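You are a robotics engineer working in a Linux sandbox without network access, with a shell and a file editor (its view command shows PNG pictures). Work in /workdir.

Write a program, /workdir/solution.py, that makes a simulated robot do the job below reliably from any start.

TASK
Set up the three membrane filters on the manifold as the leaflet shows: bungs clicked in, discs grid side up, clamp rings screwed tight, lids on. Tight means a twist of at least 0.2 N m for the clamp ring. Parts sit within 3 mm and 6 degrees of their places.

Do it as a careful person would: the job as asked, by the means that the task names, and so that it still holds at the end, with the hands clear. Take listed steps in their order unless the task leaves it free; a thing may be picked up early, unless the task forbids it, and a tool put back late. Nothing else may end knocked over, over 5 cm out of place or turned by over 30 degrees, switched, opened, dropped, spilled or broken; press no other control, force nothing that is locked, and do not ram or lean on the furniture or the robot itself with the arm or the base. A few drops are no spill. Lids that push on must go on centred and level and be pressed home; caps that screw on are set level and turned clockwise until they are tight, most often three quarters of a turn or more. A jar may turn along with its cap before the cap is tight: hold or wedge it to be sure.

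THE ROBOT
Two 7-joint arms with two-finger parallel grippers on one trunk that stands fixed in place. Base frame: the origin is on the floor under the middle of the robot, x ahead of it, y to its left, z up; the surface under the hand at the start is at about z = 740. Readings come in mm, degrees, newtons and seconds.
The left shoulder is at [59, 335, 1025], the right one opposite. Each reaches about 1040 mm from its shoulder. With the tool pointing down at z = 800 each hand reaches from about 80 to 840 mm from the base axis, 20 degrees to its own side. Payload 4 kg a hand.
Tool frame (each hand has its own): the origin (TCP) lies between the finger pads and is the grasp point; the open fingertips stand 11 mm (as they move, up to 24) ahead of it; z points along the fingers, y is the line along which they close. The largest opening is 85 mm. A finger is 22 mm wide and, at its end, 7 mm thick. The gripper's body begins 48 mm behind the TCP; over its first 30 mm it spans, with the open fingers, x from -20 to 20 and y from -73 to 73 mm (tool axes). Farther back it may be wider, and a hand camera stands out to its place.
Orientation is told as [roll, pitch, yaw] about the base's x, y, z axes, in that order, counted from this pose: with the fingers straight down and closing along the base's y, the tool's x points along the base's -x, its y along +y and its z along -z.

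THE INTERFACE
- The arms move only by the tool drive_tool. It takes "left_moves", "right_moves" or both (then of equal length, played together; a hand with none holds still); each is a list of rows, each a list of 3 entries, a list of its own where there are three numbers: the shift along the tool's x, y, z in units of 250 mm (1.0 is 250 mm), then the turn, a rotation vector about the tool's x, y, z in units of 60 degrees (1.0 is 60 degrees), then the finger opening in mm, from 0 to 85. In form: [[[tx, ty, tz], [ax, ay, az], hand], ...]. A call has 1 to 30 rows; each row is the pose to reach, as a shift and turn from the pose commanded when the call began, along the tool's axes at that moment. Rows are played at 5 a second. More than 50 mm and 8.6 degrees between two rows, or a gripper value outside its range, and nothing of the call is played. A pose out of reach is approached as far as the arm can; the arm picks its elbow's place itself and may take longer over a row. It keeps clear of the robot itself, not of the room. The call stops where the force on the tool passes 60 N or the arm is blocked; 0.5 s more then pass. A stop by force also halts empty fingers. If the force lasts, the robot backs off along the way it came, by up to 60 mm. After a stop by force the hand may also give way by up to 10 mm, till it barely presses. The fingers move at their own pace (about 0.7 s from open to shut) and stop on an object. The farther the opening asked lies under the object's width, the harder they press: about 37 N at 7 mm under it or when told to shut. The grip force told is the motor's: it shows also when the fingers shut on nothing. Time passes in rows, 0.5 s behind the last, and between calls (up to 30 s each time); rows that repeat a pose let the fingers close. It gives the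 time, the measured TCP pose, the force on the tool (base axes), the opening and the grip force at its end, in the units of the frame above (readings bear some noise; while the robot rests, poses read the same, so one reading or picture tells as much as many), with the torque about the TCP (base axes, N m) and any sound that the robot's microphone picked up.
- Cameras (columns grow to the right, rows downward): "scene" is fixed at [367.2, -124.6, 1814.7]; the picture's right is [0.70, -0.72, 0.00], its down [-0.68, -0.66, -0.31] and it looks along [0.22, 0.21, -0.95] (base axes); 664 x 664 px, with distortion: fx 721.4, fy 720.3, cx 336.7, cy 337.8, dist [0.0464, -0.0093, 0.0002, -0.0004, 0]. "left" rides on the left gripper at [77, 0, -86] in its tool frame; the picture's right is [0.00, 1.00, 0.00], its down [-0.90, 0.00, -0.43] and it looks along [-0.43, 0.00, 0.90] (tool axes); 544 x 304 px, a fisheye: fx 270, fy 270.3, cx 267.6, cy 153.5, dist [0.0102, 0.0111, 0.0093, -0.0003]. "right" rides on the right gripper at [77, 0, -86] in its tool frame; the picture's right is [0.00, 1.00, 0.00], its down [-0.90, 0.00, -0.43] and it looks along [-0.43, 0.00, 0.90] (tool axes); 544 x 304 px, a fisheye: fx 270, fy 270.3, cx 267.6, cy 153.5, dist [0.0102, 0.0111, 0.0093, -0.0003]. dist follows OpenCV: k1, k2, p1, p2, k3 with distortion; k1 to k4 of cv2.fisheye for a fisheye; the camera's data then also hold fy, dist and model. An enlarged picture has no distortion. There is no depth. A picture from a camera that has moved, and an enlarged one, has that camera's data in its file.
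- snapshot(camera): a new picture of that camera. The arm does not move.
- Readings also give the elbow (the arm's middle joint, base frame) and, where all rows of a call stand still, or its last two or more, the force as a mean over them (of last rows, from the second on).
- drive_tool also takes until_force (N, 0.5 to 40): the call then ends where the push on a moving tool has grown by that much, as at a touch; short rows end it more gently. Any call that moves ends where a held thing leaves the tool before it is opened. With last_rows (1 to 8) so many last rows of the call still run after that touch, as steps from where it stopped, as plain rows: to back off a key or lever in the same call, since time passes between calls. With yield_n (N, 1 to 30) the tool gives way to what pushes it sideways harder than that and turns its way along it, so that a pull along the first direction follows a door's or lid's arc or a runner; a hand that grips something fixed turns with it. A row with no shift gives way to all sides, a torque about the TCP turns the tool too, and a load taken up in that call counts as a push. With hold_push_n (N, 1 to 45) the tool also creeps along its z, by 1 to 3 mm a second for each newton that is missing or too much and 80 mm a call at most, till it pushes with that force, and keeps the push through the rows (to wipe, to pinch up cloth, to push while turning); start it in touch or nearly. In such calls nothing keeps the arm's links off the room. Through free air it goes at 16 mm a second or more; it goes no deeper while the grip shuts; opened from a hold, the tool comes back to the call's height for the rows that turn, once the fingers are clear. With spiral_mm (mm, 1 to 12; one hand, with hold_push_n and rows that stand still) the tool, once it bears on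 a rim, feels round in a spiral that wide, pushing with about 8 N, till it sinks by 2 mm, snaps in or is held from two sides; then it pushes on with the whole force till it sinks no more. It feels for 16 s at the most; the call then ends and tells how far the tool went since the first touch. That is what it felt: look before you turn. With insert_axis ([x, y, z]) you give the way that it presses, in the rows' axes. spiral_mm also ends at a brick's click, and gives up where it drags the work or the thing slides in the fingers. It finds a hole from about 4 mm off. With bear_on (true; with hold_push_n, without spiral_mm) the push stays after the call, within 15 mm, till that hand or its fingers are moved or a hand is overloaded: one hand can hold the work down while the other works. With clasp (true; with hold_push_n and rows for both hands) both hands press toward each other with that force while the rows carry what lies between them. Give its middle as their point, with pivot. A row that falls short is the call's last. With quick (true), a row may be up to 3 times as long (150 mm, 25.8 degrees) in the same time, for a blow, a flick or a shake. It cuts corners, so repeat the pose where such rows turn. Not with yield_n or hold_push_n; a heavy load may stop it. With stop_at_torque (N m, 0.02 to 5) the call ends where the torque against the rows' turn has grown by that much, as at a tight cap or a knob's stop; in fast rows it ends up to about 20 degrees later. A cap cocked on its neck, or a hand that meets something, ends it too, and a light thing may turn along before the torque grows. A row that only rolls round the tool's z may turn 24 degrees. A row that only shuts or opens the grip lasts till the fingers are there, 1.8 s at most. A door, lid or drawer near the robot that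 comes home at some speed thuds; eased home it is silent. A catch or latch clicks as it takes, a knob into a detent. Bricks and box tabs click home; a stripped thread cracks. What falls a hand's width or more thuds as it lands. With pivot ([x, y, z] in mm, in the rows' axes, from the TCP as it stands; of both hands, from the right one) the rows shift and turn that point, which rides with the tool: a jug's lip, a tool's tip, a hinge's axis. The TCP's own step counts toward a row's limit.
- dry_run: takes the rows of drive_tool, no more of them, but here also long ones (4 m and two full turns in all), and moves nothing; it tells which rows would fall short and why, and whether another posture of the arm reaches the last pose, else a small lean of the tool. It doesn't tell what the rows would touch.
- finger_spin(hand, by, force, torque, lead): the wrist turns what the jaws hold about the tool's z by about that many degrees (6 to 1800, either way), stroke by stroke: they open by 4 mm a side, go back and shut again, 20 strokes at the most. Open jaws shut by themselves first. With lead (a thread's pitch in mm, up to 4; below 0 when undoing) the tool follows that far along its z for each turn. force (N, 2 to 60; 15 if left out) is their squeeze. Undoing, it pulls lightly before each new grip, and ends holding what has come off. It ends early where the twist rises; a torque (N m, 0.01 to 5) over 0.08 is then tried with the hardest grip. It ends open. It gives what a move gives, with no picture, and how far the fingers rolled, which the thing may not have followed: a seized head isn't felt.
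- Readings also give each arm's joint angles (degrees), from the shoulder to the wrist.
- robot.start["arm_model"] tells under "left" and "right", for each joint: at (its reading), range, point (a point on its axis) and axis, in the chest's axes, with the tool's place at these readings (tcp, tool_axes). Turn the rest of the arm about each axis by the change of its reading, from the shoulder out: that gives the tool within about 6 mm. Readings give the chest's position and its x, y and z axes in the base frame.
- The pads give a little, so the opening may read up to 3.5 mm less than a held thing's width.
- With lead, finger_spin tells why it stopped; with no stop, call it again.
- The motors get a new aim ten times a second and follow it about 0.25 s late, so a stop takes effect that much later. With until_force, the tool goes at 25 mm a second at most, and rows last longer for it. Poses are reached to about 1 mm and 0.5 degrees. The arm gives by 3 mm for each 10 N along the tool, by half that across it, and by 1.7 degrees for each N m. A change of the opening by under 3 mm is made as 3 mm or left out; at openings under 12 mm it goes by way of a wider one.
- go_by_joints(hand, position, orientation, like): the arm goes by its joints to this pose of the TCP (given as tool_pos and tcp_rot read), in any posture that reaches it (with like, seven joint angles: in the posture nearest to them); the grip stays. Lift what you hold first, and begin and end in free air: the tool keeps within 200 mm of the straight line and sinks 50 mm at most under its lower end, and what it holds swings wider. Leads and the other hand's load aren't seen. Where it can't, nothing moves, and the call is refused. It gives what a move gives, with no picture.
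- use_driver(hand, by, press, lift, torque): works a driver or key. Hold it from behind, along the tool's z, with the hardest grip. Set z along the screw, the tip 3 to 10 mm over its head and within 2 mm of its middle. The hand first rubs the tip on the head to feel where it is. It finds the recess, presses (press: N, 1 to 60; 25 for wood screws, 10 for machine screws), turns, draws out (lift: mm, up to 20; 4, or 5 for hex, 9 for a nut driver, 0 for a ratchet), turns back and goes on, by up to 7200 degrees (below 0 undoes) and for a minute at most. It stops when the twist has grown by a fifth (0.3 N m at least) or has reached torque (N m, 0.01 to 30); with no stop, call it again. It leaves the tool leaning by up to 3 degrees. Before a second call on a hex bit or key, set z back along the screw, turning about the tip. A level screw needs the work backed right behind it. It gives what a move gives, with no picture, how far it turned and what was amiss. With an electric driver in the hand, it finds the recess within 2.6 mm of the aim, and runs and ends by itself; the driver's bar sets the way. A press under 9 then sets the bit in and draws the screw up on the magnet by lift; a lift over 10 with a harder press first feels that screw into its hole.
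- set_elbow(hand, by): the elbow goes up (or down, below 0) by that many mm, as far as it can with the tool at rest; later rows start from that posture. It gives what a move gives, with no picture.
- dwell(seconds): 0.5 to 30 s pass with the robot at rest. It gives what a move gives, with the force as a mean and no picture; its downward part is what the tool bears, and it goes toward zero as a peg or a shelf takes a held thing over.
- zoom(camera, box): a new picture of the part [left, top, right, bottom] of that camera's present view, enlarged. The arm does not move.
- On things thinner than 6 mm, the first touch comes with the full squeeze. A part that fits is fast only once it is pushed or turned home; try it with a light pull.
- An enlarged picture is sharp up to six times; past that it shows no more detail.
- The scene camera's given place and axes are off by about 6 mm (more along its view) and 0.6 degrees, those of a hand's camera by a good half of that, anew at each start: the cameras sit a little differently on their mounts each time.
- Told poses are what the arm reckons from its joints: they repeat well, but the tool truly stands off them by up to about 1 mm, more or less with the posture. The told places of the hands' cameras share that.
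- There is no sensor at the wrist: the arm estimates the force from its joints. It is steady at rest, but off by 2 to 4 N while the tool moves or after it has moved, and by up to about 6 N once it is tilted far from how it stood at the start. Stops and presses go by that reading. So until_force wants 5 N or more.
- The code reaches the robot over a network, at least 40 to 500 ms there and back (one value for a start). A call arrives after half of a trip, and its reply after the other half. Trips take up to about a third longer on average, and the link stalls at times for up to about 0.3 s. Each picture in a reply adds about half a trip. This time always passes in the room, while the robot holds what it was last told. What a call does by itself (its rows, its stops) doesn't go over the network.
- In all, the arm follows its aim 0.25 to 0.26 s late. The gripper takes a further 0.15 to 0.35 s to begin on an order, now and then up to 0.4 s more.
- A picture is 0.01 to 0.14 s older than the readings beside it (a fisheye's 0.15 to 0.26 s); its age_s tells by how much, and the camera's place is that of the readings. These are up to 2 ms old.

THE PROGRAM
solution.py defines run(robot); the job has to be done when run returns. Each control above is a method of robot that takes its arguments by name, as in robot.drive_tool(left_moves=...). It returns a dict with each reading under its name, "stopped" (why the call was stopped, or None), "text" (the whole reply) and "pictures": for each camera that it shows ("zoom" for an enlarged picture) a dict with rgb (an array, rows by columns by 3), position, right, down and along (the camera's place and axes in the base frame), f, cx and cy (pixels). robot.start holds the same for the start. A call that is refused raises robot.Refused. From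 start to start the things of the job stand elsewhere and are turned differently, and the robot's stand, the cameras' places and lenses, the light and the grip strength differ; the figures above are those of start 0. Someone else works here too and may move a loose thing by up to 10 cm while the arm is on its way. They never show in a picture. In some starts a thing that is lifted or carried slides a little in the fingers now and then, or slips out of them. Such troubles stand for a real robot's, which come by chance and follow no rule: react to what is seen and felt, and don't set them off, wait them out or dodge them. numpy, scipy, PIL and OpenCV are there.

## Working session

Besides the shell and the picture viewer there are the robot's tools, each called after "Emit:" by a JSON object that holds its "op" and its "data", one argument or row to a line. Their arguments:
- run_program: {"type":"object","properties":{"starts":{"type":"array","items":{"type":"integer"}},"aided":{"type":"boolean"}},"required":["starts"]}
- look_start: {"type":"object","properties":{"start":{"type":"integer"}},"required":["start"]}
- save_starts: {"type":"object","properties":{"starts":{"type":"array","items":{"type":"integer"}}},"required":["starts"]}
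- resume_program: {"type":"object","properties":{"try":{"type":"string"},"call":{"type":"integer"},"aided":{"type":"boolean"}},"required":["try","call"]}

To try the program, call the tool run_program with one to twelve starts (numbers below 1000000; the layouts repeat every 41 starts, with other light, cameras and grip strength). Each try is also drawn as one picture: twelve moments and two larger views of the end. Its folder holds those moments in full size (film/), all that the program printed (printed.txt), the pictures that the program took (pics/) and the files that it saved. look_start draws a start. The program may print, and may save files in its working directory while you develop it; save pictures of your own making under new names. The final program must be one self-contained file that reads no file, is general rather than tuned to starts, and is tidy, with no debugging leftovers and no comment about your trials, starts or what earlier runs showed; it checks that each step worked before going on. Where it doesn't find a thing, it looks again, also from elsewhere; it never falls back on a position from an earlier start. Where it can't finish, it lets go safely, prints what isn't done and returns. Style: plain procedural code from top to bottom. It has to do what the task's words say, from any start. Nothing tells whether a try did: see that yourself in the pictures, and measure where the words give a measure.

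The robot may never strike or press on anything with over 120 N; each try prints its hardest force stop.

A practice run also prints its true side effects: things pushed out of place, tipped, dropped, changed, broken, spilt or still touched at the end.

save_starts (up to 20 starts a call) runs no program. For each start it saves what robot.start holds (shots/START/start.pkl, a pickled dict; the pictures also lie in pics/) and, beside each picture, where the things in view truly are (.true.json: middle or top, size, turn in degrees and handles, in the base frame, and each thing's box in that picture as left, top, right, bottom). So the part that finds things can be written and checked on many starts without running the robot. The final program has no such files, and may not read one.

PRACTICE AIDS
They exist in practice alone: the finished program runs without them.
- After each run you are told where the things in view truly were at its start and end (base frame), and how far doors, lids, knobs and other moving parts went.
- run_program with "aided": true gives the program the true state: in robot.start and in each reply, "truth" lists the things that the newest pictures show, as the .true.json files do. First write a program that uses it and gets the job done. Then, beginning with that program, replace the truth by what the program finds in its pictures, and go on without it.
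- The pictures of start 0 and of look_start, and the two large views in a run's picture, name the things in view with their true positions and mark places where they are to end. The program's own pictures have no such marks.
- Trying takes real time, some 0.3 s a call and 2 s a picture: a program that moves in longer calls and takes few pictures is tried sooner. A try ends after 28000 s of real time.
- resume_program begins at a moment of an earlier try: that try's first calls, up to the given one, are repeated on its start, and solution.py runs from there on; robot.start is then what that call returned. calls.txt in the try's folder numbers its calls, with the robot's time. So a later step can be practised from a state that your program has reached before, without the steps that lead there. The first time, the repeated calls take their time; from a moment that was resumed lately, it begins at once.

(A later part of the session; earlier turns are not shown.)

```bash
cd /workdir; cat src/a_base.py src/b_motion.py
```

```text
"""Sets up three membrane filters on a vacuum manifold.

The hand cameras survey the table and calibrate themselves on a clamp ring. Every part is a solid
of revolution, so one edge model serves to find it on the table, to measure how it sits in the
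fingers and to check it on the manifold. Lengths are in mm, angles in degrees, forces in N.
"""
from itertools import product

import cv2
import numpy as np
from scipy.linalg import eigvalsh
from scipy.optimize import least_squares
from scipy.spatial.transform import Rotation

HANDS = ("left", "right")
AHEAD, LEFT, UP = np.eye(3)
FINGERS_DOWN = np.diag([-1.0, 1.0, -1.0])
TABLE = 740.0
REST = {"left": (335, 310, 1235), "right": (340, -430, 1120)}

# The parts in the leaflet's order, and the height of each one's underside once it is in place.
ORDER = ("socket", "bung", "holder", "disc", "funnel", "ring", "lid")
SEAT = dict(zip(ORDER, TABLE + np.array([48, 54, 56, 110, 114, 110, 171])))
SOCKET_PITCH = 95.0
DISC_BAR = 15.0

# Each part as tubes (inner radius, outer radius, from height, to height) and rims (radius, height).
TUBES = {
    "socket": [(14.15, 17.45, 4, 18.8), (15.4, 17.45, 18.8, 20)],
    "bung": [(4.75, 13.8, 0.7, 14.6), (4.75, 17.5, 14.6, 24.8), (6.2, 17.5, 24.8, 26)],
    "holder": [(0, 4.5, 0, 24), (0, 20, 24, 45), (0, 24.95, 45, 54), (19.45, 24.95, 54, 57), (20.4, 24.95, 57, 58)],
    "disc": [(0, 18.95, 1, 6)],
    "funnel": [(19.65, 24.45, 0.5, 5), (19.65, 21.95, 5, 64)],
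    "ring": [(25.4, 29.5, 1, 18), (22.6, 29.5, 18, 20)],
    "lid": [(0, 18.5, 0, 7), (0, 23, 7, 10), (0, 22, 10, 11), (0, 7, 11, 25.5), (0, 5.5, 25.5, 27)],
}
RIMS = {
    "socket": [(17.45, 20), (15.4, 20), (14.15, 18.8)],
    "bung": [(17.5, 26), (6.2, 26), (4.75, 24.8), (17.5, 14.6), (13.8, 0.7), (4.75, 0.7)],
    "holder": [(24.95, 58), (20.4, 58), (19.45, 57), (24.95, 45), (20, 24), (4.5, 0)],
    "disc": [(18.2, 6), (18.95, 6), (18.95, 1)],
    "funnel": [(21.95, 64), (19.65, 64), (24.45, 0.5)],
    "ring": [(29.5, 20), (22.6, 20), (29.5, 1), (25.4, 1)],
    "lid": [(23, 10), (22, 11), (23, 7), (5.5, 27), (7, 25.5), (18.5, 0)],
}
HEIGHT = {kind: tubes[-1][3] for kind, tubes in TUBES.items()}
RADIUS = {kind: max(tube[1] for tube in tubes) for kind, tubes in TUBES.items()}

# How far above level a part's axis points in the ways it can lie after a fall.
FALLEN = {"bung": (-90, 0, 15), "holder": (13,), "disc": (90, 65),
          "funnel": (-90, -2), "ring": (-90, 0), "lid": (-90, -46)}

# Grips from a part's top and from its underside: width, opening to ask, height of the fingertips.
GRIP = {
    "bung": ((34, 30, 16.5), (27, 23, 11)),
    "holder": ((49.6, 46, 43), (39.6, 36, 37)),
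    "disc": ((38, 35.5, 0.4), (38, 35.5, 5.2)),
    "funnel": ((43.5, 39.5, 40), (48.5, 45, 10)),
    "ring": ((58.4, 54, 10.5), (58.4, 54, 9)),
    "lid": ((14, 12, 12.5), (37, 34, 6)),
}

now = {}      # the newest readings
arms = {}     # each arm's joint model and rest posture
aim = {}      # the pose last commanded of each hand
asked = {}    # the finger opening last asked of each hand
held = {}     # for a hand that carries a part: the part, in the tool's frame
lens = {}     # each hand camera as told, in the tool's frame
mount = {}    # each hand camera's error: shift and turn in its own axes
world = {}    # loose parts, stacks on the manifold, boxes to keep clear of, and what has happened


# ---------------------------------------------------------------- geometry and kinematics

def unit(v):
    return v / (np.linalg.norm(v, axis=-1, keepdims=True) + 1e-12)


def angle(a, b):
    return float(np.degrees(np.arccos(np.clip(a @ b, -1, 1))))


def apart(a, b):
    """Distance as seen from above."""
    return float(np.hypot(a[0] - b[0], a[1] - b[1]))


def turn(axis, degrees):
    return Rotation.from_rotvec(np.multiply.outer(np.radians(degrees), axis)).as_matrix()


def towards(a, b):
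    """The smallest turn that takes direction a to direction b."""
    return turn(unit(np.cross(a, b)), angle(a, b))


def frame(axis):
    """Axes whose z is this axis and whose y is level."""
    side = LEFT if abs(axis[2]) > 0.99 else np.cross(UP, axis)
    front = unit(np.cross(side, axis))
    return np.column_stack([front, np.cross(axis, front), axis])


def attitude(yaw, lean):
    """Tool axes with the fingers down, leaning about the line along which they close."""
    return turn(UP, yaw) @ FINGERS_DOWN @ turn(LEFT, lean)


def grid(xs, ys, zs=(0,)):
    return np.stack(np.meshgrid(xs, ys, zs, indexing="ij"), -1).reshape(-1, 3).astype(float)


def make_part(kind, base, axis=UP):
    """A part by the middle of its underside and the direction to its top."""
    return {"kind": kind, "base": np.array(base, float), "axis": np.array(axis, float)}


def moved(part, place, spin):
    return make_part(part["kind"], place + spin @ part["base"], spin @ part["axis"])


def relative(part, place, spin):
    return make_part(part["kind"], (part["base"] - place) @ spin, part["axis"] @ spin)


def middle(part):
    return part["base"] + part["axis"] * HEIGHT[part["kind"]] / 2


def times_listed(part, others):
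    """How many of the others are of this part's kind and at its spot."""
    return sum(p["kind"] == part["kind"] and apart(middle(p), middle(part)) < 12 for p in others)


def seated(kind, stack):
    return make_part(kind, stack["place"] + SEAT[kind] * UP)


def skin(part):
    """Points on the part's outer edges."""
    a = np.radians(np.arange(0, 360, 45))
    rings = [np.c_[r * np.cos(a), r * np.sin(a), 0 * a + z] for _, r, *ends in TUBES[part["kind"]] for z in ends]
    return part["base"] + np.vstack(rings + [np.zeros(3)]) @ frame(part["axis"]).T


def resting(kind, rise, heading=0.0, floor=TABLE):
    """A part at rest with its axis this far above level."""
    axis = turn(UP, heading) @ turn(LEFT, -rise) @ AHEAD
    return make_part(kind, UP * (floor - skin(make_part(kind, np.zeros(3), axis))[:, 2].min()), axis)


def ways_to_rest(kind, rises, step):
    """Parts at rest whose axes point all round at each of these rises, about step degrees apart."""
    return [resting(kind, rise, heading) for rise in rises
            for heading in np.linspace(0, 360, int(359 * np.cos(np.radians(rise)) / step) + 1, endpoint=False)]


def placed_over(part, spot):
    """The part shifted sideways until its middle is over the spot."""
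    return moved(part, np.r_[spot[:2] - middle(part)[:2], 0], np.eye(3))


def pose(hand):
    spin = Rotation.from_euler("xyz", now[hand + "_tcp_rot"], degrees=True)
    return np.array(now[hand + "_tool_pos"], float), spin.as_matrix() @ FINGERS_DOWN


def joints(hand):
    return np.array(now[hand + "_joint angles"], float)


def other(hand):
    return HANDS[1 - HANDS.index(hand)]


def forward(hand, q):
    """Tool places, tool axes, joint points and joint axes for rows of joint angles."""
    arm = arms[hand]
    spin, shift = np.tile(np.eye(3), (len(q), 1, 1)), np.zeros((len(q), 3))
    points, axes = [], []
    for point, axis, change in zip(arm["point"], arm["axis"], (q - arm["at"]).T):
        points.append(spin @ point + shift)
        axes.append(spin @ axis)
        spin = spin @ turn(axis, change)
        shift = points[-1] - spin @ point
    return spin @ arm["tcp"] + shift, spin @ arm["axes"], np.stack(points, 1), np.stack(axes, 1)


def inverse(hand, places, spins, near=None):
    """Elbow-up joint angles for tool poses, and the degrees left to the nearest limit."""
    arm = arms[hand]
    shoulder, elbow, wrist = arm["point"][[1, 3, 5]]
    upper, fore = np.linalg.norm(elbow - shoulder), np.linalg.norm(wrist - elbow)
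    goal = places - np.linalg.norm(arm["tcp"] - wrist) * spins[..., 2]
    span = goal - [*arm["point"][0, :2], shoulder[2]]
    reach = np.clip(np.linalg.norm(span, axis=1), 200, upper + fore - 2)
    q = np.zeros((len(goal), 7))
    q[:, 0] = np.arctan2(span[:, 1], span[:, 0]) * arm["axis"][0, 2]
    q[:, 1] = np.arccos(unit(span)[:, 2]) - np.arccos((reach**2 + upper**2 - fore**2) / (2 * upper * reach))
    q[:, 3] = np.arccos((reach**2 - upper**2 - fore**2) / (2 * upper * fore))
    q = np.degrees(q)
    if near is not None:
        q[:, 2] = near[..., 2]
    for _ in range(7):
        _, _, points, axes = forward(hand, q)
        lever = np.cross(axes[:, [0, 1, 3]], points[:, [5]] - points[:, [0, 1, 3]])
        step = np.linalg.solve(lever @ lever.transpose(0, 2, 1) + 4 * np.eye(3),
                               lever @ (goal - points[:, 5])[:, :, None])
        q[:, [0, 1, 3]] += np.clip(np.degrees(step[:, :, 0]), -25, 25)
    _, straight, points, axes = forward(hand, q)
    basis = np.stack([np.cross(axes[:, 5], axes[:, 4]), axes[:, 5], axes[:, 4]], 2)
    m = basis.transpose(0, 2, 1) @ spins @ straight.transpose(0, 2, 1) @ basis
    q[:, 4] = np.degrees(np.arctan2(m[:, 1, 2], m[:, 0, 2]))
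    q[:, 5] = np.degrees(np.arccos(np.clip(m[:, 2, 2], -1, 1)))
    q[:, 6] = np.degrees(np.arctan2(m[:, 2, 1], -m[:, 2, 0]))
    mirror = (q * [1, 1, 1, 1, 1, -1, 1] + [180, 180, 180, 180, 360, 180, 360]) % 360 - 180
    if near is None:
        swap = np.abs(q[:, 4]) > 100
    else:
        swap = np.abs(mirror - near)[:, 4:6].sum(1) < np.abs(q - near)[:, 4:6].sum(1)
    q = np.where(swap[:, None], mirror, q)
    slack = np.minimum(q - arm["range"][:, 0], arm["range"][:, 1] - q).min(1)
    slack = np.minimum(slack, np.minimum(q[:, 3] - 18, np.abs(q[:, 5]) - 8))
    slack[np.linalg.norm(goal - points[:, 5], axis=1) > 1] = -99
    return q, slack


def read_robot(start):
    now.update(start)
    world.update(parts=[], phantoms=[], tried=[], dropped=set(), stacks=[], snaps=[], surveys=0)
    world.update(manifold=[], room=[], clutter=[], bumps=[], wall=0.0, front=0.0)
    held.clear()
    origin, chest = np.array(start["chest position"]), np.array(start["chest axes"])
    for hand in HANDS:
        model, picture = start["arm_model"][hand], start["pictures"][hand]
        arms[hand] = {
            "at": np.array(model["at"]),
            "range": np.array(model["range"]),
            "point": origin + np.array(model["point"]) @ chest,
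            "axis": unit(np.array(model["axis"]) @ chest),
            "tcp": origin + np.array(model["tcp"]) @ chest,
            "axes": Rotation.from_matrix((np.array(model["tool_axes"]) @ chest).T).as_matrix(),
        }
        arms[hand]["rest"] = inverse(hand, np.array([REST[hand]]), attitude(180, 0))[0][0]
        place, spin = aim[hand] = pose(hand)
        lens[hand] = {**picture, "position": (picture["position"] - place) @ spin}
        lens[hand].update({name: picture[name] @ spin for name in ("right", "down", "along")})
        mount[hand] = np.zeros(6)
        asked[hand] = 85.0


# ---------------------------------------------------------------- clearance and motion

TOUCHED = "changed by as much as was asked"


def fingertip(opening):
    """How far the fingertips stand ahead of the TCP."""
    return np.sqrt(57.15**2 - (opening / 2 - 5.5)**2) - 32.6


def hull(opening):
    """The gripper with its camera as balls (x, y, z, radius) in the tool's frame."""
    gap, tip = opening / 2, fingertip(opening)
    balls = [(0, 0, -88, 30), (0, 0, -115, 38), (0, 0, -150, 44), (0, 0, -190, 44), (0, 0, -230, 44),
             (0, 0, -270, 46), (83, 0, -94, 22), (83, 0, -110, 22), (55, 0, -120, 16), (58, 0, -155, 20),
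             (-39, 0, -95, 19), (-39, 0, -112, 19)]
    finger = ((3.5, 3.5, 3.5), (4.5, 12, 4), (6, 22, 5), (9, 33, 6), (17, 43, 7), (24, 51, 7))
    for s in (-1, 1):
        balls += [(55, 30 * s, -155, 21), (0, 28 * s, -85, 22), (0, 60 * s, -84, 10),
                  (0, s * (gap / 2 + 42), tip / 2 - 68, 9)]
        for x in (-1, 1):
            balls += [(7.5 * x, s * (gap + y), tip - z, r) for y, z, r in finger]
            balls += [(13 * x, s * (gap + 7.5), tip - 44.5, 6.5), (13 * x, s * (gap / 2 + 10), tip / 2 - 61, 6.5)]
    return np.array(balls, float)


def bulk(hand, q, opening, load=None):
    """Centres and radii of balls that cover the arm and its load, for rows of joint angles."""
    places, spins, points, _ = forward(hand, q)
    balls = hull(opening)
    if load:
        balls = np.vstack([balls, np.insert(skin(load), 3, 2.0, axis=1)])
    share = np.linspace(0, 1, 6)[:, None]
    centres = [places[:, None] + balls[:, :3] @ spins.transpose(0, 2, 1),
               points[:, [5]] * (1 - share) + points[:, [3]] * share,
               points[:, [3]] * (1 - share[1:3]) + points[:, [1]] * share[1:3]]
    return np.concatenate(centres, 1), np.r_[balls[:, 3], 56, 46, 46, 46, 50, 64, 52, 50]


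def posts(skip):
    """Upright cylinders (place, radius, top) round all that stands about, except at skip."""
    found = [(arms[hand]["point"][0], 55, arms[hand]["point"][1, 2] + 60) for hand in HANDS]
    for part in world["parts"]:
        points = skin(part)
        radius = np.linalg.norm((points - middle(part))[:, :2], axis=1).max()
        found.append((middle(part), radius, points[:, 2].max()))
    for stack in world["stacks"]:
        found += [(stack["place"], RADIUS[kind], SEAT[kind] + HEIGHT[kind]) for kind in stack["has"]]
    return [post for post in found if skip is None or apart(post[0], skip) > 15]


def room_gaps(hand, q, opening, load=None, skip=None):
    """Distances to the table, which fingertips may come nearer, and to each post and box, for rows of joint angles."""
    centres, radii = bulk(hand, q, opening, load)
    gaps = [centres[..., 2] - TABLE + 14 * (radii < 5)]
    for place, radius, top in posts(skip):
        side, over = np.linalg.norm(centres[..., :2] - place[:2], axis=2) - radius, centres[..., 2] - top
        gaps.append(np.where((side > 0) & (over > 0), np.hypot(side, over), np.maximum(side, over)))
    for centre, axes, half in world["manifold"] + world["room"] + world["clutter"] + world["bumps"]:
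        out = np.abs((centres - centre) @ axes) - half
        gaps.append(np.linalg.norm(np.maximum(out, 0), axis=2) + np.minimum(out.max(2), 0))
    return (np.array(gaps) - radii).min(2).T


def arm_gap(hand, q, opening, their_q, their_opening):
    """Distance to the other arm, which has one posture for all rows or one for each."""
    mine, radii = bulk(hand, q, opening)
    theirs, sizes = bulk(other(hand), np.atleast_2d(their_q), their_opening)
    square = (mine**2).sum(2)[:, :, None] + (theirs**2).sum(2)[:, None] - 2 * mine @ theirs.transpose(0, 2, 1)
    return (np.sqrt(np.abs(square)) - radii[:, None] - sizes).min((1, 2))


def crowding(gap):
    return np.where(gap > -6, np.maximum(16 - gap, 0)**2 / 16 + 5 * np.maximum(3 - gap, 0), np.inf)


def rate(hand, stations, spins, opening, load=None, skip=None):
    """Postures at the first station, and a cost, for candidates that each pass all stations in one attitude."""
    first, cost = inverse(hand, stations[0], spins)[0], np.zeros(len(spins))
    for places in stations:
        load = load if places is stations[0] else None
        q, slack = inverse(hand, places, spins, first)
        fine = np.isfinite(cost) & (slack > 3) & (np.abs(q - first).max(1) < 50)
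        cost[~fine] = np.inf
        if fine.any():
            gap = np.minimum(room_gaps(hand, q[fine], opening, load, skip).min(1),
                             arm_gap(hand, q[fine], opening, arms[other(hand)]["rest"], 85) - 25)
            cost[fine] = np.maximum(cost[fine], crowding(gap) + np.maximum(22 - slack[fine], 0) / 4)
    return first, cost + np.abs(first[:, 6]) / 120 + np.abs(first[:, 4]) / 60


def follow(robot, hand, poses, **options):
    """Plays tool poses as rows and keeps track of the commanded pose; gives the reason if the call was stopped."""
    here, facing = aim[hand]
    rows = [[((place - here) @ facing / 250).tolist(),
             (Rotation.from_matrix(facing.T @ spin).as_rotvec(degrees=True) / 60).tolist(), float(asked[hand])]
            for place, spin in poses]
    now.update(robot.drive_tool(**{hand + "_moves": rows}, **options))
    if "snap" in now["text"].partition("heard:")[2].partition("\n")[0]:
        world["snaps"].append(pose(hand)[0])
    place, spin = aim[hand] = poses[-1]
    if TOUCHED in (now["stopped"] or ""):
        way = unit(place - here)
        aim[hand] = here + way * ((pose(hand)[0] - here) @ way), spin
    elif now["stopped"] or "out of reach" in now["text"]:
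        aim[hand] = pose(hand)
    return now["stopped"]


def glide(robot, hand, place=None, spin=None, step=40.0, **options):
    """Moves in a straight line; gives the reason if the move was stopped."""
    here, facing = aim[hand]
    shift = np.zeros(3) if place is None else place - here
    swing = np.zeros(3) if spin is None else Rotation.from_matrix(spin @ facing.T).as_rotvec(degrees=True)
    count = int(min(max(np.linalg.norm(shift) / step, np.linalg.norm(swing) / 8), 28)) + 1
    shares = np.arange(1, count + 1) / count
    return follow(robot, hand, [(here + s * shift, turn(swing, s) @ facing) for s in shares], **options)


def move_by(robot, hand, shift, step=40.0):
    return glide(robot, hand, aim[hand][0] + shift, step=step)


def settle(robot, hand, place, spin):
    """Moves to a pose in free air; gives whether the readings agree with it."""
    for _ in range(3):
        if glide(robot, hand, place, spin, step=25):
            return False
        reached, turned = pose(hand)
        off = np.abs(reached - place) > 1.3
        askew = Rotation.from_matrix(spin.T @ turned).magnitude() > np.radians(2)
        if not (off.any() or askew):
            return True
        aim[hand] = np.where(off, reached, place), turned if askew else spin
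    return False


def feel_along(robot, hand, goal, way, stages, force):
    """Nears the goal along a line, stage by stage, until something firm is in the way; gives how far it still is."""
    touches = [np.inf]
    for left in stages:
        while glide(robot, hand, goal - left * way, step=5, until_force=force):
            touches.append((goal - pose(hand)[0]) @ way)
            if TOUCHED not in now["stopped"] or touches[-2] - touches[-1] < 1 or len(touches) > 3:
                return touches[-1]
    return (goal - pose(hand)[0]) @ way


def set_fingers(robot, hand, opening):
    if opening != asked[hand]:
        asked[hand] = opening
        glide(robot, hand)


def swing_to(robot, hand, q, halvings=4):
    """Goes to a posture by the joints, in legs short enough to be nearly straight; gives whether it got there."""
    path = np.linspace(joints(hand), q, 5)
    places, spins, _, _ = forward(hand, path)
    if not halvings or np.linalg.norm(places - np.linspace(places[0], places[-1], 5), axis=1).max() < 35:
        angles = Rotation.from_matrix(spins[-1] @ FINGERS_DOWN).as_euler("xyz", degrees=True)
        try:
            now.update(robot.go_by_joints(hand=hand, position=places[-1].tolist(), orientation=angles.tolist(),
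                                          like=q.tolist()))
        except robot.Refused:
            pass
        else:
            arrived = not now["stopped"] and np.linalg.norm(pose(hand)[0] - places[-1]) < 4
            aim[hand] = (places[-1], spins[-1]) if arrived else pose(hand)
            return arrived
    return halvings > 0 and all(swing_to(robot, hand, leg, halvings - 1) for leg in path[[2, 4]])


def free_space(hand, path):
    """For each posture, the room above where a loose part could be, to each thing and to the other arm."""
    gaps = room_gaps(hand, path, asked[hand], held.get(hand))
    gaps[:, 0] -= 66
    return np.c_[gaps, arm_gap(hand, path, asked[hand], joints(other(hand)), asked[other(hand)]) - 15]


def within(places, zone):
    """Whether each place is beyond the zone's front and under its ceiling."""
    return (places[:, 0] > zone[0]) & (places[:, 2] < zone[1])


def path_is_clear(hand, first, last, margin, zone):
    """Whether the way by the joints stays in the zone and keeps this margin, or gains it away from its ends."""
    path = np.linspace(first, last, int(np.abs(last - first).max() / 4) + 6)
    places = forward(hand, path)[0]
    if not within(places, zone).all():
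        return False
    gaps = free_space(hand, path)
    near_ends = [gaps[i] + np.linalg.norm(places - places[i], axis=1)[:, None] * margin / 180 - 2.5 for i in (0, -1)]
    return (gaps >= np.minimum(margin, np.minimum(*near_ends))).all()


def raised(hand, q, zone):
    """The posture and those straight above it that are no more cramped, each with its lift; low ones are left out."""
    lifts = np.array([0, 35, 70, 110, 160, 230])
    places, spins, _, _ = forward(hand, q[None])
    places = places + lifts[:, None] * UP
    postures, slack = inverse(hand, places, spins[0], q)
    postures[0], slack[0] = q, 1
    gaps = free_space(hand, postures)
    fine = np.cumprod((slack > 0) & within(places, zone) & (gaps > np.minimum(gaps[0] - 2, 8)).all(1)) > 0
    high = fine & (gaps[:, 0] >= min(gaps[fine, 0].max(), 0))
    return list(zip(lifts[high], postures[high]))


def find_route(hand, q, margin, zone=(-np.inf, np.inf)):
    """How far to rise, the postures to pass and how far to sink on the way to a posture, or None."""
    here = joints(hand)
    starts, ends = raised(hand, here, zone), raised(hand, q, zone)
    for (up, first), (down, last) in sorted(product(starts, ends), key=lambda pair: pair[0][0] + pair[1][0]):
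        if path_is_clear(hand, first, last, margin, zone):
            return up, [last], down

    def length(*postures):
        return np.linalg.norm(np.diff([here, *postures, q], axis=0) * [1, 1, 1, 1, 0.4, 0.6, 0.2], axis=1).sum()

    scatter = np.random.default_rng(0).normal(size=(80, 7)) * [25, 20, 0, 20, 15, 20, 20]
    vias = np.vstack([centre + scatter for centre in (arms[hand]["rest"], starts[-1][1], ends[-1][1], (here + q) / 2)])
    vias = np.clip(vias, *(arms[hand]["range"] + [12, -12]).T)
    vias = vias[(free_space(hand, vias).min(1) > margin) & within(forward(hand, vias)[0], zone)]
    vias = sorted(vias, key=length)[:60]
    (up, first), (down, last) = starts[-1], ends[-1]
    outward = [via for via in vias if path_is_clear(hand, first, via, margin, zone)]
    inward = [via for via in vias if path_is_clear(hand, via, last, margin, zone)]
    for a, b in sorted(product(outward, inward), key=lambda pair: length(*pair))[:100]:
        if path_is_clear(hand, a, b, margin, zone):
            return up, [a, last] if a is b else [a, b, last], down
    return None


def travel(robot, hand, q):
    """Takes the arm to a posture, and a load low and over the table if it can; gives whether it got there."""
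    ends = forward(hand, np.array([joints(hand), q]))[0]
    over_table = min(ends[:, 0].min() - 15, world["front"] + 60), ends[:, 2].max() + 100
    route = hand in held and find_route(hand, q, 30, over_table) or find_route(hand, q, 30) or find_route(hand, q, 12)
    if not route:
        return False
    up, postures, down = route
    if up and move_by(robot, hand, up * UP):
        return False
    if not all(swing_to(robot, hand, posture) for posture in postures):
        return False
    return not (down and move_by(robot, hand, -down * UP))


def step_aside(robot, hand):
    """Moves the hand up and a little to the side that has most room, for another view."""
    place, spin = aim[hand]
    places = place + 25 * UP + 20 * turn(UP, np.arange(0, 360, 45)) @ AHEAD
    q, slack = inverse(hand, places, spin, joints(hand))
    room = room_gaps(hand, q, asked[hand])[:, 1:].min(1)
    glide(robot, hand, places[np.argmax(room + 3 * np.minimum(slack, 0))])


def park(robot, hand):
    return np.abs(joints(hand) - arms[hand]["rest"]).max() < 5 or travel(robot, hand, arms[hand]["rest"])


def park_both(robot, first):
    for hand in (first, other(first), first):
        park(robot, hand)
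```

```bash
cd /workdir; cat src/c_vision.py src/d_survey.py
```

```text
# ---------------------------------------------------------------- cameras and edge models

def camera(view):
    """The camera's place and axes, corrected for the error of its mount."""
    told = Rotation.from_matrix(np.array([view["right"], view["down"], view["along"]]).T).as_matrix()
    error = mount[view["hand"]]
    return view["position"] + told @ error[:3], told @ turn(error[3:], 1)


def project(view, points):
    eye, axes = camera(view)
    c = (points - eye) @ axes
    if view.get("model") == "fisheye":
        off = np.hypot(c[..., 0], c[..., 1]) + 1e-9
        theta = np.arctan2(off, c[..., 2])
        scale = theta * np.polyval([*view["dist"][::-1], 1], theta**2) / off
    else:
        scale = 1 / np.maximum(c[..., 2], 1)
    return c[..., :2] * scale[..., None] * [view["f"], view.get("fy", view["f"])] + [view["cx"], view["cy"]]


def finger_blocks(opening):
    """Boxes in the tool's frame that hide things from the hand's camera."""
    gap, tip = opening / 2, fingertip(opening)
    blocks = [((-11.5, gap + 1, tip - 40), (11.5, gap + 11, tip + 0.5)), ((-20, gap, -70), (20, gap + 32, tip - 36))]
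    return blocks + [((a[0], -b[1], a[2]), (b[0], -a[1], b[2])) for a, b in blocks]


def look(robot, hand, part=None, margin=0.0):
    """A picture from the hand's camera: all of it, or enlarged round a part."""
    place, spin = pose(hand)
    blocks = finger_blocks(now[hand + "_opening"])
    extras = {"hand": hand, "joints": joints(hand), "tool": (place, spin), "blocks": blocks}
    if part:
        view = {**lens[hand], **extras, "position": place + spin @ lens[hand]["position"]}
        view.update({name: spin @ lens[hand][name] for name in ("right", "down", "along")})
        pixels = project(view, skin(part))
        half = np.ptp(pixels, axis=0).max() / 2 + margin * view["f"] / np.linalg.norm(middle(part) - view["position"])
        size = np.array(view["rgb"].shape[1::-1])
        half = min(half, size[1] / 2)
        centre = np.clip((pixels.min(0) + pixels.max(0)) / 2, half, size - half)
        box = [int(edge) for edge in (*(centre - half), *(centre + half))]
        return {**robot.zoom(camera=hand, box=box)["pictures"]["zoom"], **extras}
    if hand in held:
        blocks.append((skin(held[hand]).min(0), skin(held[hand]).max(0)))
    return {**robot.snapshot(camera=hand)["pictures"][hand], **extras}


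def in_sight(view, points, margin=0.0):
    pixels, border = project(view, points), 4 + 2.5 * margin
    seen = ((pixels > border) & (pixels < np.array(view["rgb"].shape[1::-1]) - 1 - border)).all(1)
    seen &= points[:, 2] > view.get("hidden_below", 0)
    place, spin = view["tool"]
    start = (points - place) @ spin
    way = (camera(view)[0] - place) @ spin - start + 1e-6
    for low, high in view["blocks"]:
        a, b = (np.subtract(low, margin) - start) / way, (np.add(high, margin) - start) / way
        seen &= np.maximum(np.minimum(a, b).max(1), 0) > np.minimum(np.maximum(a, b).min(1), 1)
    return seen


def outline(part, eye, spacing):
    """Points and tangents of those edges of the part that it doesn't hide from the eye itself."""
    kind, axis = part["kind"], part["axis"]
    side = unit(np.cross(axis, eye - part["base"] + 1e-3))
    axes = np.array([np.cross(side, axis), side, axis])
    eye = axes @ (eye - part["base"])
    points, tangents = [], []
    for radius, z in RIMS[kind]:
        a = np.linspace(0, 2 * np.pi, int(2 * np.pi * radius / spacing) + 1, endpoint=False)
        points.append(np.c_[radius * np.cos(a), radius * np.sin(a), 0 * a + z])
        tangents.append(np.c_[-np.sin(a), np.cos(a), 0 * a])
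    for _, radius, low, high in TUBES[kind]:
        if eye[0] > 2 * radius:
            a, pitch = np.arccos(radius / eye[0]), spacing * np.linalg.norm(eye) / eye[0]
            for z in np.arange(low + pitch / 2, high - 1, pitch):
                points.append([(radius * np.cos(a), s * radius * np.sin(a), z) for s in (-1, 1)])
                tangents.append([UP, UP])
    points, tangents = np.vstack(points), np.vstack(tangents)
    way = eye - points + 1e-6
    nearest = -(points[:, :2] * way[:, :2]).sum(1) / (way[:, :2]**2).sum(1)
    seen = np.ones(len(points), bool)
    for inner, outer, low, high in TUBES[kind]:
        ends = np.clip(np.sort((np.array([low + 0.1, high - 0.1]) - points[:, 2:]) / way[:, 2:], 1), 0, 1)
        along = np.c_[ends, np.clip(nearest, ends[:, 0], ends[:, 1])]
        off = np.linalg.norm(points[:, None, :2] + along[..., None] * way[:, None, :2], axis=2)
        seen &= (ends[:, 0] == ends[:, 1]) | (off.min(1) > outer - 0.15) | (off.max(1) < inner + 0.15)
    return part["base"] + points[seen] @ axes, tangents[seen] @ axes


def trace(view, part, spacing, unhidden=True):
    """The outline's points, their pixels and their normals in the picture."""
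    points, tangents = outline(part, camera(view)[0], spacing)
    if view.get("squash"):
        closing = view["tool"][1][:, 1]
        points = points - view["squash"] * np.outer((points - middle(part)) @ closing, closing)
    if unhidden:
        seen = in_sight(view, points)
        points, tangents = points[seen], tangents[seen]
    pixels = project(view, points)
    return points, pixels, unit(project(view, points + 0.1 * tangents) - pixels)[:, ::-1] * [1, -1]


def sample(image, pixels):
    pixels = pixels.astype(np.float32)
    return cv2.remap(image, pixels[..., 0], pixels[..., 1], cv2.INTER_LINEAR)


def edge_field(view, blur):
    """The direction of each pixel's edge as a doubled angle, near unit length on clear edges."""
    if ("field", blur) not in view:
        image = cv2.GaussianBlur(np.log(view["rgb"].astype(np.float32) + 20), (0, 0), blur)
        gx, gy = cv2.Sobel(image, -1, 1, 0), cv2.Sobel(image, -1, 0, 1)
        xx, yy, xy = (gx * gx).sum(2), (gy * gy).sum(2), (gx * gy).sum(2)
        total = xx + yy + 3 * np.median(xx + yy) + (0.25 / blur)**2
        view["field", blur] = np.dstack([(xx - yy) / total, 2 * xy / total])
    return view["field", blur]


def match(view, part, shifts, blur, spacing, unhidden=True):
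    """How well the outline lies on the picture's edges (1 at best) for each small shift of the part."""
    points, pixels, normals = trace(view, part, spacing, unhidden)
    if len(points) < 12:
        return np.zeros(len(shifts))
    slides = project(view, points.mean(0) + shifts) - project(view, points.mean(0))
    field = sample(edge_field(view, blur), pixels + slides[:, None])
    doubled = np.c_[normals[:, 0]**2 - normals[:, 1]**2, 2 * normals[:, 0] * normals[:, 1]]
    return field.reshape(len(shifts), -1) @ doubled.ravel() / len(points)


def edge_offsets(view, pixels, normals, reach):
    """Pixels from each point to the likeliest edge along its normal, and how clear that edge is."""
    if "smooth" not in view:
        view["smooth"] = cv2.GaussianBlur(view["rgb"].astype(np.float32), (0, 0), 0.9)
    steps = np.arange(-reach - 2, reach + 2.1, 0.5)
    line = pixels[:, None] + steps[:, None] * normals[:, None]
    beside = (normals[:, ::-1] * [1, -1])[:, None]
    colour = sum(sample(view["smooth"], line + k * beside) for k in (-1.5, 0, 1.5)) / 3
    slope = np.linalg.norm(colour[:, 4:] - colour[:, :-4], axis=2) / (np.sqrt(colour[:, 2:-2].mean(2)) + 2)
    steps, inner = steps[3:-3], slope[:, 1:-1]
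    merit = ((inner >= slope[:, :-2]) & (inner > slope[:, 2:])) * np.sqrt(inner) * np.exp(-(steps / reach)**2)
    best, rows = merit.argmax(1), np.arange(len(pixels))
    a, b, c = (slope[rows, best + k] for k in range(3))
    offsets = steps[best] + np.clip(0.25 * (a - c) / (a - 2 * b + c - 1e-6), -0.5, 0.5)
    return offsets, (merit.max(1) > 0) * b**2 / (b**2 + 0.5)


def fit(view, part, tilt, rise):
    """Pulls the outline onto the edges, within about tilt and rise; gives the part and the share that fits."""
    kind, axis = part["kind"], part["axis"]
    across = frame(axis).T[:2]
    prior = np.diag(np.array([5, 5, rise, np.radians(tilt), np.radians(tilt)])**-2)
    top, total = part["base"] + axis * HEIGHT[kind], np.zeros(5)
    for reach in (5, 4, 3, 3, 2.5, 2.5):
        points, pixels, normals = trace(view, make_part(kind, top - axis * HEIGHT[kind], axis), 1.2)
        if len(points) < 30:
            return part, 0.0
        misses, clear = edge_offsets(view, pixels, normals, reach)
        moves = [*np.eye(3), *(np.cross(a, points - top) for a in across)]
        rows = np.stack([((project(view, points + m / 1e3) - pixels) * normals).sum(1) * 1e3 for m in moves], 1)
        step = np.zeros(5)
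        for width in reach / np.array([1.5, 2, 3, 3]):
            weighted = rows.T * clear / (1 + ((misses - rows @ step) / width)**2)**2 / 8
            step = np.linalg.solve(weighted @ rows + prior, weighted @ misses - prior @ total)
        total, top = total + step, top + step[:3]
        axis = Rotation.from_rotvec(step[3:] @ across).apply(axis)
    fits = clear * (np.abs(misses - rows @ step) < 1.2)
    # One straight edge is no evidence: the outline has to fit in every direction.
    weakest = eigvalsh(normals.T * fits @ normals, normals.T @ normals + np.eye(2))[0]
    return make_part(kind, top - axis * HEIGHT[kind], axis), float(min(fits.mean(), 2 * weakest))


def search(view, part, span, tilt, hinges, level):
    """The best fit, and its share, from a coarse and a fine scan of places and of tilts about the hinges."""
    kind, centre = part["kind"], middle(part)
    axes = [part["axis"]] + [turn(hinge, a) @ part["axis"] for hinge in hinges
                             for a in np.arange(-tilt, tilt + 1, 6) if a]
    guesses = [make_part(kind, centre - axis * HEIGHT[kind] / 2, axis) for axis in axes]
    across = np.eye(3) if level else frame(unit(centre - camera(view)[0])).T
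    for reach, step, deep, blur in ((span, 1.0, 4, 3.0), (1.6, 0.32, 1.5, 1.3)):
        line = np.arange(-reach, reach + 0.01, step)
        layers = 0 if level else reach // deep
        shifts, depths = grid(line, line) @ across, np.arange(-layers, layers + 1) * deep
        tried = []
        for guess, depth in product(guesses, depths):
            placed = moved(guess, depth * across[2], np.eye(3))
            scores = match(view, placed, shifts, blur, 2.5)
            tried.append((scores.max(), moved(placed, shifts[scores.argmax()], np.eye(3))))
        guesses = [guess for _, guess in sorted(tried, key=lambda entry: -entry[0])[:4]]
    return max((fit(view, guess, tilt, 0.35 if level else 5.0) for guess in guesses), key=lambda entry: entry[1])


def all_hinges(part):
    return list(turn(part["axis"], np.arange(0, 180, 45)) @ frame(part["axis"])[:, 0])


def locate(view, part, span, tilt, hinges=(), level=False):
    """Finds the part within span of where it should be (with level, at its height), tilted about any hinge."""
    found, share = search(view, part, span, tilt, hinges, level)
    if hinges and share < 0.6:
        again = search(view, found, 5, 6, all_hinges(found), level)
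        found, share = max((found, share), again, key=lambda entry: entry[1])
    return {**found, "share": share} if share > 0.33 else None


def locate_fallen(view, part, span):
    """Finds a part that lies on the table within span of this one, whichever way it is turned."""
    line = np.arange(-span, span + 0.01, 2.0)
    shifts, tried = grid(line, line), []
    for way in ways_to_rest(part["kind"], range(-90, 91, 15), 15):
        way = placed_over(way, middle(part))
        scores = match(view, way, shifts, 7.0, 4)
        tried.append((scores.max(), moved(way, shifts[scores.argmax()], np.eye(3))))
    tried.sort(key=lambda entry: -entry[0])
    fits = [locate(view, way, 4, 12, all_hinges(way)) for _, way in tried[:4]]
    return max((seen for seen in fits if seen and seen["share"] > 0.45), key=lambda seen: seen["share"], default=None)


def has_its_colour(views, part):
    """Whether the part's patch in the pictures has its kind's colour, or is as light or dark as it should be."""
    tones = []
    for view in views:
        pixels = trace(view, part, 4, False)[1]
        inside, around = np.zeros((2, *view["rgb"].shape[:2]), np.uint8)
        for mask, scale, value in ((inside, 0.99, 1), (around, 1.6, 1), (around, 1.2, 0)):
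            corners = np.round(pixels.mean(0) + (pixels - pixels.mean(0)) * scale).astype(np.int32)
            cv2.fillConvexPoly(mask, cv2.convexHull(corners), value)
        own, ground = view["rgb"][inside > 0] + 1.0, view["rgb"][around > 0] + 1.0
        if min(len(own), len(ground)) > 20:
            tint = np.clip(3 * np.median(ground / ground.sum(1, keepdims=True), 0), 0.88, 1.12)
            r, g, b = (own / tint / (own / tint).sum(1, keepdims=True)).T
            tones.append([np.mean((r - g > 0.15) & (g - b < 0.1)), np.mean(b - r > 0.15),
                          np.mean((r - b > 0.1) & (g - b > 0.06)), np.median(own) / np.median(ground)])
    if not tones:
        return False
    red, blue, amber, light = np.median(tones, 0)
    plain = max(red, blue, amber) < 0.3
    return {"bung": red > 0.4, "ring": blue > 0.3, "funnel": amber > 0.11, "lid": plain and light < 0.8,
            "holder": plain and light > 0.85, "disc": plain and light > 0.85}[part["kind"]]


def shows_grid(view, disc):
    """Whether the face of the disc that is turned to the camera has lines on it."""
    line = np.arange(-11, 11, 0.2)
    face = middle(disc) + (grid(line, line) + 3 * UP * np.sign(disc["axis"][2])) @ frame(disc["axis"]).T
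    light = sample(view["rgb"].astype(np.float32).mean(2), project(view, face).reshape(len(line), -1, 2))
    return np.mean(light < 0.85 * cv2.dilate(cv2.blur(light, (3, 3)), np.ones((9, 9)))) > 0.1


# ---------------------------------------------------------------- survey of the table

XS, YS = np.arange(190.0, 930, 3), np.arange(-350.0, 640, 3)

# Views for calibrating a camera: the hand's yaw and lean, how far aside and how far away the mark is.
SIGHTS = ((180, 25, 0, 390), (180, 28, 0, 165), (115, 5, 45, 170), (115, 10, -110, 350),
          (180, 0, 0, 160), (245, 5, -45, 170), (245, 10, 110, 350))


def good_sight(view, points, margin=5):
    return in_sight(view, points, margin) & (unit(camera(view)[0] - points)[:, 2] > 0.66)


def score_map(views, model):
    """How well the model matches with its middle over each point of the table."""
    total, count = np.zeros((2, len(XS), len(YS)))
    shifts = grid(XS, YS) - middle(model) * [1, 1, 0]
    for view in views:
        seen = good_sight(view, middle(model) + shifts).reshape(total.shape)
        scores = np.zeros(total.shape, np.float32)
        for i in range(0, len(XS), 24):
            for j in range(0, len(YS), 24):
                tile = np.s_[i:i + 24, j:j + 24]
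                here = shifts.reshape(*total.shape, 3)[tile][seen[tile]]
                if len(here):
                    placed = moved(model, here.mean(0), np.eye(3))
                    scores[tile][seen[tile]] = match(view, placed, here - here.mean(0), 1.0, 5, False)
        total += 0.7 * seen * cv2.dilate(scores, np.ones((3, 3))) + 0.3 * scores
        count += seen
    return total / (count + 0.3)


def candidates(views, model, least, earlier=()):
    """Parts like the model, scored as shares of a good match; what earlier views showed too counts less."""
    good = {"bung": 0.76, "holder": 0.56, "disc": 0.78, "funnel": 0.55, "ring": 0.8, "lid": 0.72}[model["kind"]]
    scores = (score_map(views, model) - np.maximum(score_map(earlier, model), 0) / 2) / good
    tops = np.argwhere((scores == cv2.dilate(scores, np.ones((9, 9)))) & (scores > least))
    found = []
    for i, j in sorted(tops, key=lambda at: -scores[tuple(at)])[:40]:
        part = placed_over(model, (XS[i], YS[j]))
        seen_in = [view for view in views if good_sight(view, middle(part)[None])[0]]
        if has_its_colour(seen_in, part):
            best = max(seen_in, key=lambda view: match(view, part, grid((-2, 0, 2), (-2, 0, 2)), 1.0, 5).max())
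            doubt = 0.2 * times_listed(part, world["phantoms"])
            found.append({**part, "score": scores[i, j] - doubt, "seen_from": best["joints"]})
    return found


def missing(kind, parts):
    """How many more of this kind there must be, besides these and those in the hands or in place."""
    needed = sum(kind not in stack["has"] for stack in world["stacks"])
    return needed - sum(part["kind"] == kind for part in [*parts, *held.values()])


def choose_parts(found):
    """The best candidates that don't overlap, as many of each kind as are still needed."""
    parts = []
    for part in sorted(found, key=lambda p: -p["score"] - 0.3 * (p["kind"] in ("bung", "funnel", "ring"))):
        taken = [(middle(p), 0.8 * (RADIUS[p["kind"]] + RADIUS[part["kind"]])) for p in parts]
        taken += [(stack["place"], 28) for stack in world["stacks"]]
        if missing(part["kind"], parts) > 0 and all(apart(middle(part), at) > room for at, room in taken):
            parts.append(part)
    return parts


def find_parts(views, earlier):
    """Looks for the parts as they usually stand, and then in the ways that missing ones may have fallen."""
    kinds = [kind for kind in ORDER[1:] if missing(kind, [])]
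    models = [resting(kind, 90, floor=TABLE + {"holder": 2, "disc": DISC_BAR}.get(kind, 0)) for kind in kinds]
    models += [resting("holder", -90)] * ("holder" in kinds)
    found = [part for model in models for part in candidates(views, model, 0.6)]
    for kind in kinds:
        sure = 0.85 if kind in world["dropped"] else 0.65
        if missing(kind, [p for p in choose_parts(found) if p["score"] > sure]):
            for model in ways_to_rest(kind, FALLEN[kind], 20):
                found += candidates(views, model, 0.42, earlier)
    world["parts"] = choose_parts(found)


def find_manifold(views):
    """Finds the three stacks in their row by their top parts; gives whether it did."""
    stacks = world["stacks"] or [{"has": ["socket"], "fast": True} for _ in range(3)]
    tops = [{"disc": "holder", "ring": "funnel"}.get(stack["has"][-1], stack["has"][-1]) for stack in stacks]
    maps = {kind: score_map(views, make_part(kind, SEAT[kind] * UP)).astype(np.float32) for kind in set(tops)}
    best, centre, axes = 0.28, None, None
    for yaw in np.arange(-45, 45, 1.0):
        dx, dy, _ = turn(UP, yaw) @ LEFT * SOCKET_PITCH / 3
        trio = np.array([cv2.warpAffine(maps[kind], np.float32([[1, 0, s * dy], [0, 1, s * dx]]), (len(YS), len(XS)))
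                         for kind, s in zip(tops, (-1, 0, 1))])
        merit = (trio.min(0) + trio.mean(0)) / 2
        i, j = np.unravel_index(merit.argmax(), merit.shape)
        if merit[i, j] > best:
            best, centre, axes = merit[i, j], np.array([XS[i], YS[j], 0]), turn(UP, yaw)
    if centre is None:
        return False
    for stack, s in zip(stacks, (1, 0, -1)):
        stack["place"] = centre + s * SOCKET_PITCH * axes[:, 1]
    feet = [(centre + s * 135 * axes[:, 1] + (TABLE + 22) * UP, axes, (46, 9, 22)) for s in (-1, 1)]
    world.update(stacks=stacks, manifold=[(centre + (TABLE + 25) * UP, axes, (16, 170, 25)), *feet])
    return True


def step_map(views, spots, across):
    """How much lighter it gets across each of a grid of points on the table."""
    steps = []
    for view in views:
        light = cv2.GaussianBlur(np.log(view["rgb"].astype(np.float32).mean(2) + 20), (0, 0), 0.8)
        step = sample(light, project(view, spots + 2.5 * across)) - sample(light, project(view, spots - 2.5 * across))
        seen = good_sight(view, spots.reshape(-1, 3), 2).reshape(step.shape)
        steps.append((np.tanh(step / 0.25) * seen, seen))
    total, count = np.sum(steps, 0)
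    return total / np.maximum(count, 1)


def find_room(views):
    """Boxes round the wall on the left, the leaflet and whatever stands to the right of the parts."""
    centre = world["stacks"][1]["place"]
    places = np.array([middle(part) for part in world["parts"]] + [centre])
    front, leftmost, rightmost = places[:, 0].min(), places[:, 1].max(), places[:, 1].min()

    xs, ys = np.arange(front, front + 420, 6), np.arange(leftmost + 15, leftmost + 300, 1.5)
    steps = np.abs(step_map(views, grid(xs, ys, [TABLE]).reshape(len(xs), -1, 3), LEFT).mean(0))
    wall = ys[steps.argmax()] if steps.max() > 0.15 else leftmost + 30
    world.update(wall=wall, front=front)

    xs, ys, best = np.arange(40, 240, 2), np.arange(-360, 360, 6), (-1, None, None)
    for yaw in np.arange(-9, 9.1, 1.5):
        spots = (grid(xs, ys, [TABLE]) @ turn(UP, yaw).T + centre).reshape(len(xs), -1, 3)
        steps = cv2.blur(step_map(views, spots, AHEAD), (70, 1), borderType=cv2.BORDER_CONSTANT)
        at = np.unravel_index(steps.argmax(), steps.shape)
        best = max(best, (steps[at], spots[at], turn(UP, yaw) @ turn(LEFT, 28)), key=lambda entry: entry[0])
    _, foot, slope = best
    edge = min(rightmost - 45, foot[1] - 260)
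    world["room"] = [(np.array([500, wall + 200, 1000]), np.eye(3), (2000, 200, 2000)),
                     (np.array([foot[0] + 400, 0, 1000]), np.eye(3), (200, 2000, 2000)),
                     (foot + slope @ [100, 0, 150], slope, (100, 215, 200))]
    world["clutter"] = [(np.array([front + 450, edge - 400, TABLE]), np.eye(3), (500, 400, 80)),
                        (np.array([foot[0], edge - 430, TABLE]) + slope @ [90, 0, 150], slope, (100, 400, 200))]


def photograph_table(robot, attempt):
    """Pictures of the whole table from the left hand, taken from other places at each attempt."""
    dx, dy, dz = ((0, 0, 0), (-35, -90, 15), (25, -45, 50))[attempt % 3]
    views, ys = [], [np.clip(world["wall"] - 190, 320, 420) - 210 * column for column in range(3)]
    park(robot, "right")
    if "left" not in held:
        set_fingers(robot, "left", 85)
    for x, lean in ((400, 0), (450, 22), (600, 32)):
        for y in ys:
            q, slack = inverse("left", np.array([[x + dx, y + dy, TABLE + 300 + dz]]), attitude(180, lean))
            if slack[0] > 0 and travel(robot, "left", q[0]):
                views.append(look(robot, "left"))
        ys.reverse()
    return views


def survey(robot):
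    """Finds the manifold and the loose parts anew; where a part has rolled to, nothing else stands."""
    world["surveys"] += 1
    views = photograph_table(robot, world["surveys"])
    find_manifold(views)
    find_parts(views, world["first_views"])
    centre, _, half = world["first_clutter"][0]
    shift = min([0] + [skin(part)[:, 1].min() - 25 - centre[1] - half[1] for part in world["parts"]])
    world["clutter"] = [(place + shift * LEFT, *rest) for place, *rest in world["first_clutter"]]


def calibrate(robot, hand):
    """Finds the error of the hand camera's mount from near and far views of one part."""
    handy = np.array(REST[hand]) * [1.3, 0.25, 1]
    marks = [part for part in world["parts"] if part["axis"][2] > 0.99 and part["kind"] in ("ring", "bung", "lid")]
    marks.sort(key=lambda part: apart(part["base"], handy) + 150 * (part["kind"] != "ring"))
    park(robot, other(hand))
    set_fingers(robot, hand, 85)
    for mark in marks[:4]:
        sightings = []
        for yaw, lean, aside, distance in SIGHTS:
            changes = grid((0, -20, 20), (0, 12, 24), (0, 40))
            spins = attitude(yaw + changes[:, 0], lean + changes[:, 1])
            sight = lens[hand]["position"] + aside * lens[hand]["right"] - 0.1 * distance * lens[hand]["down"]
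            sight = sight + (distance + changes[:, 2:]) * lens[hand]["along"]
            q, cost = rate(hand, [middle(mark) - (spins @ sight[:, :, None])[..., 0]], spins, 85)
            cost += np.abs(changes).sum(1) / 20
            if cost.min() < 9 and travel(robot, hand, q[cost.argmin()]):
                glide(robot, hand)
                view = look(robot, hand, mark, 18)
                seen = locate(view, mark, 16, 1)
                if not seen:
                    break
                eye, axes = camera(view)
                sightings.append((view, (seen["base"] + HEIGHT[seen["kind"]] * seen["axis"] - eye) @ axes))
        if len(sightings) >= 5 and solve_mount(hand, mark, sightings):
            return True
    return False


def solve_mount(hand, mark, sightings):
    """Fits the mount's error to where the top of the mark was seen; gives whether all sightings agree."""
    def misses(unknown):
        mount[hand], found = unknown[:6], []
        for view, seen in sightings:
            eye, axes = camera(view)
            miss = (np.array([*unknown[6:], TABLE + HEIGHT[mark["kind"]]]) - eye) @ axes - seen
            trust = (150 / np.linalg.norm(seen))**2 * 0.6
            found.append((miss - (1 - trust) * (miss @ unit(seen)) * unit(seen)) / 0.3)
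        return np.r_[np.ravel(found), unknown[:6] / [2.5, 2.5, 5, 0.3, 0.3, 0.3]]

    result = least_squares(misses, np.r_[np.zeros(6), mark["base"][:2]], loss="soft_l1")
    agree = np.abs(misses(result.x)[:-6]).max() < 6
    mount[hand] = result.x[:6] * agree
    return agree


def survey_room(robot):
    """Finds the manifold, the loose parts and the surroundings."""
    for attempt in range(3):
        views = photograph_table(robot, attempt)
        if find_manifold(views):
            find_parts(views, [])
            find_room(views)
            world.update(first_views=views, first_clutter=world["clutter"])
            return True
    return False


def get_bearings(robot):
    """Surveys roughly, calibrates both cameras and surveys again."""
    for hand in HANDS:
        glide(robot, hand, (pose(hand)[0] + np.array(REST[hand])) / 2)
    uncalibrated = HANDS[::-1]
    for _ in range(3):
        if survey_room(robot):
            uncalibrated = [hand for hand in uncalibrated if not calibrate(robot, hand)]
        if not uncalibrated:
            return survey_room(robot)
    return False
```

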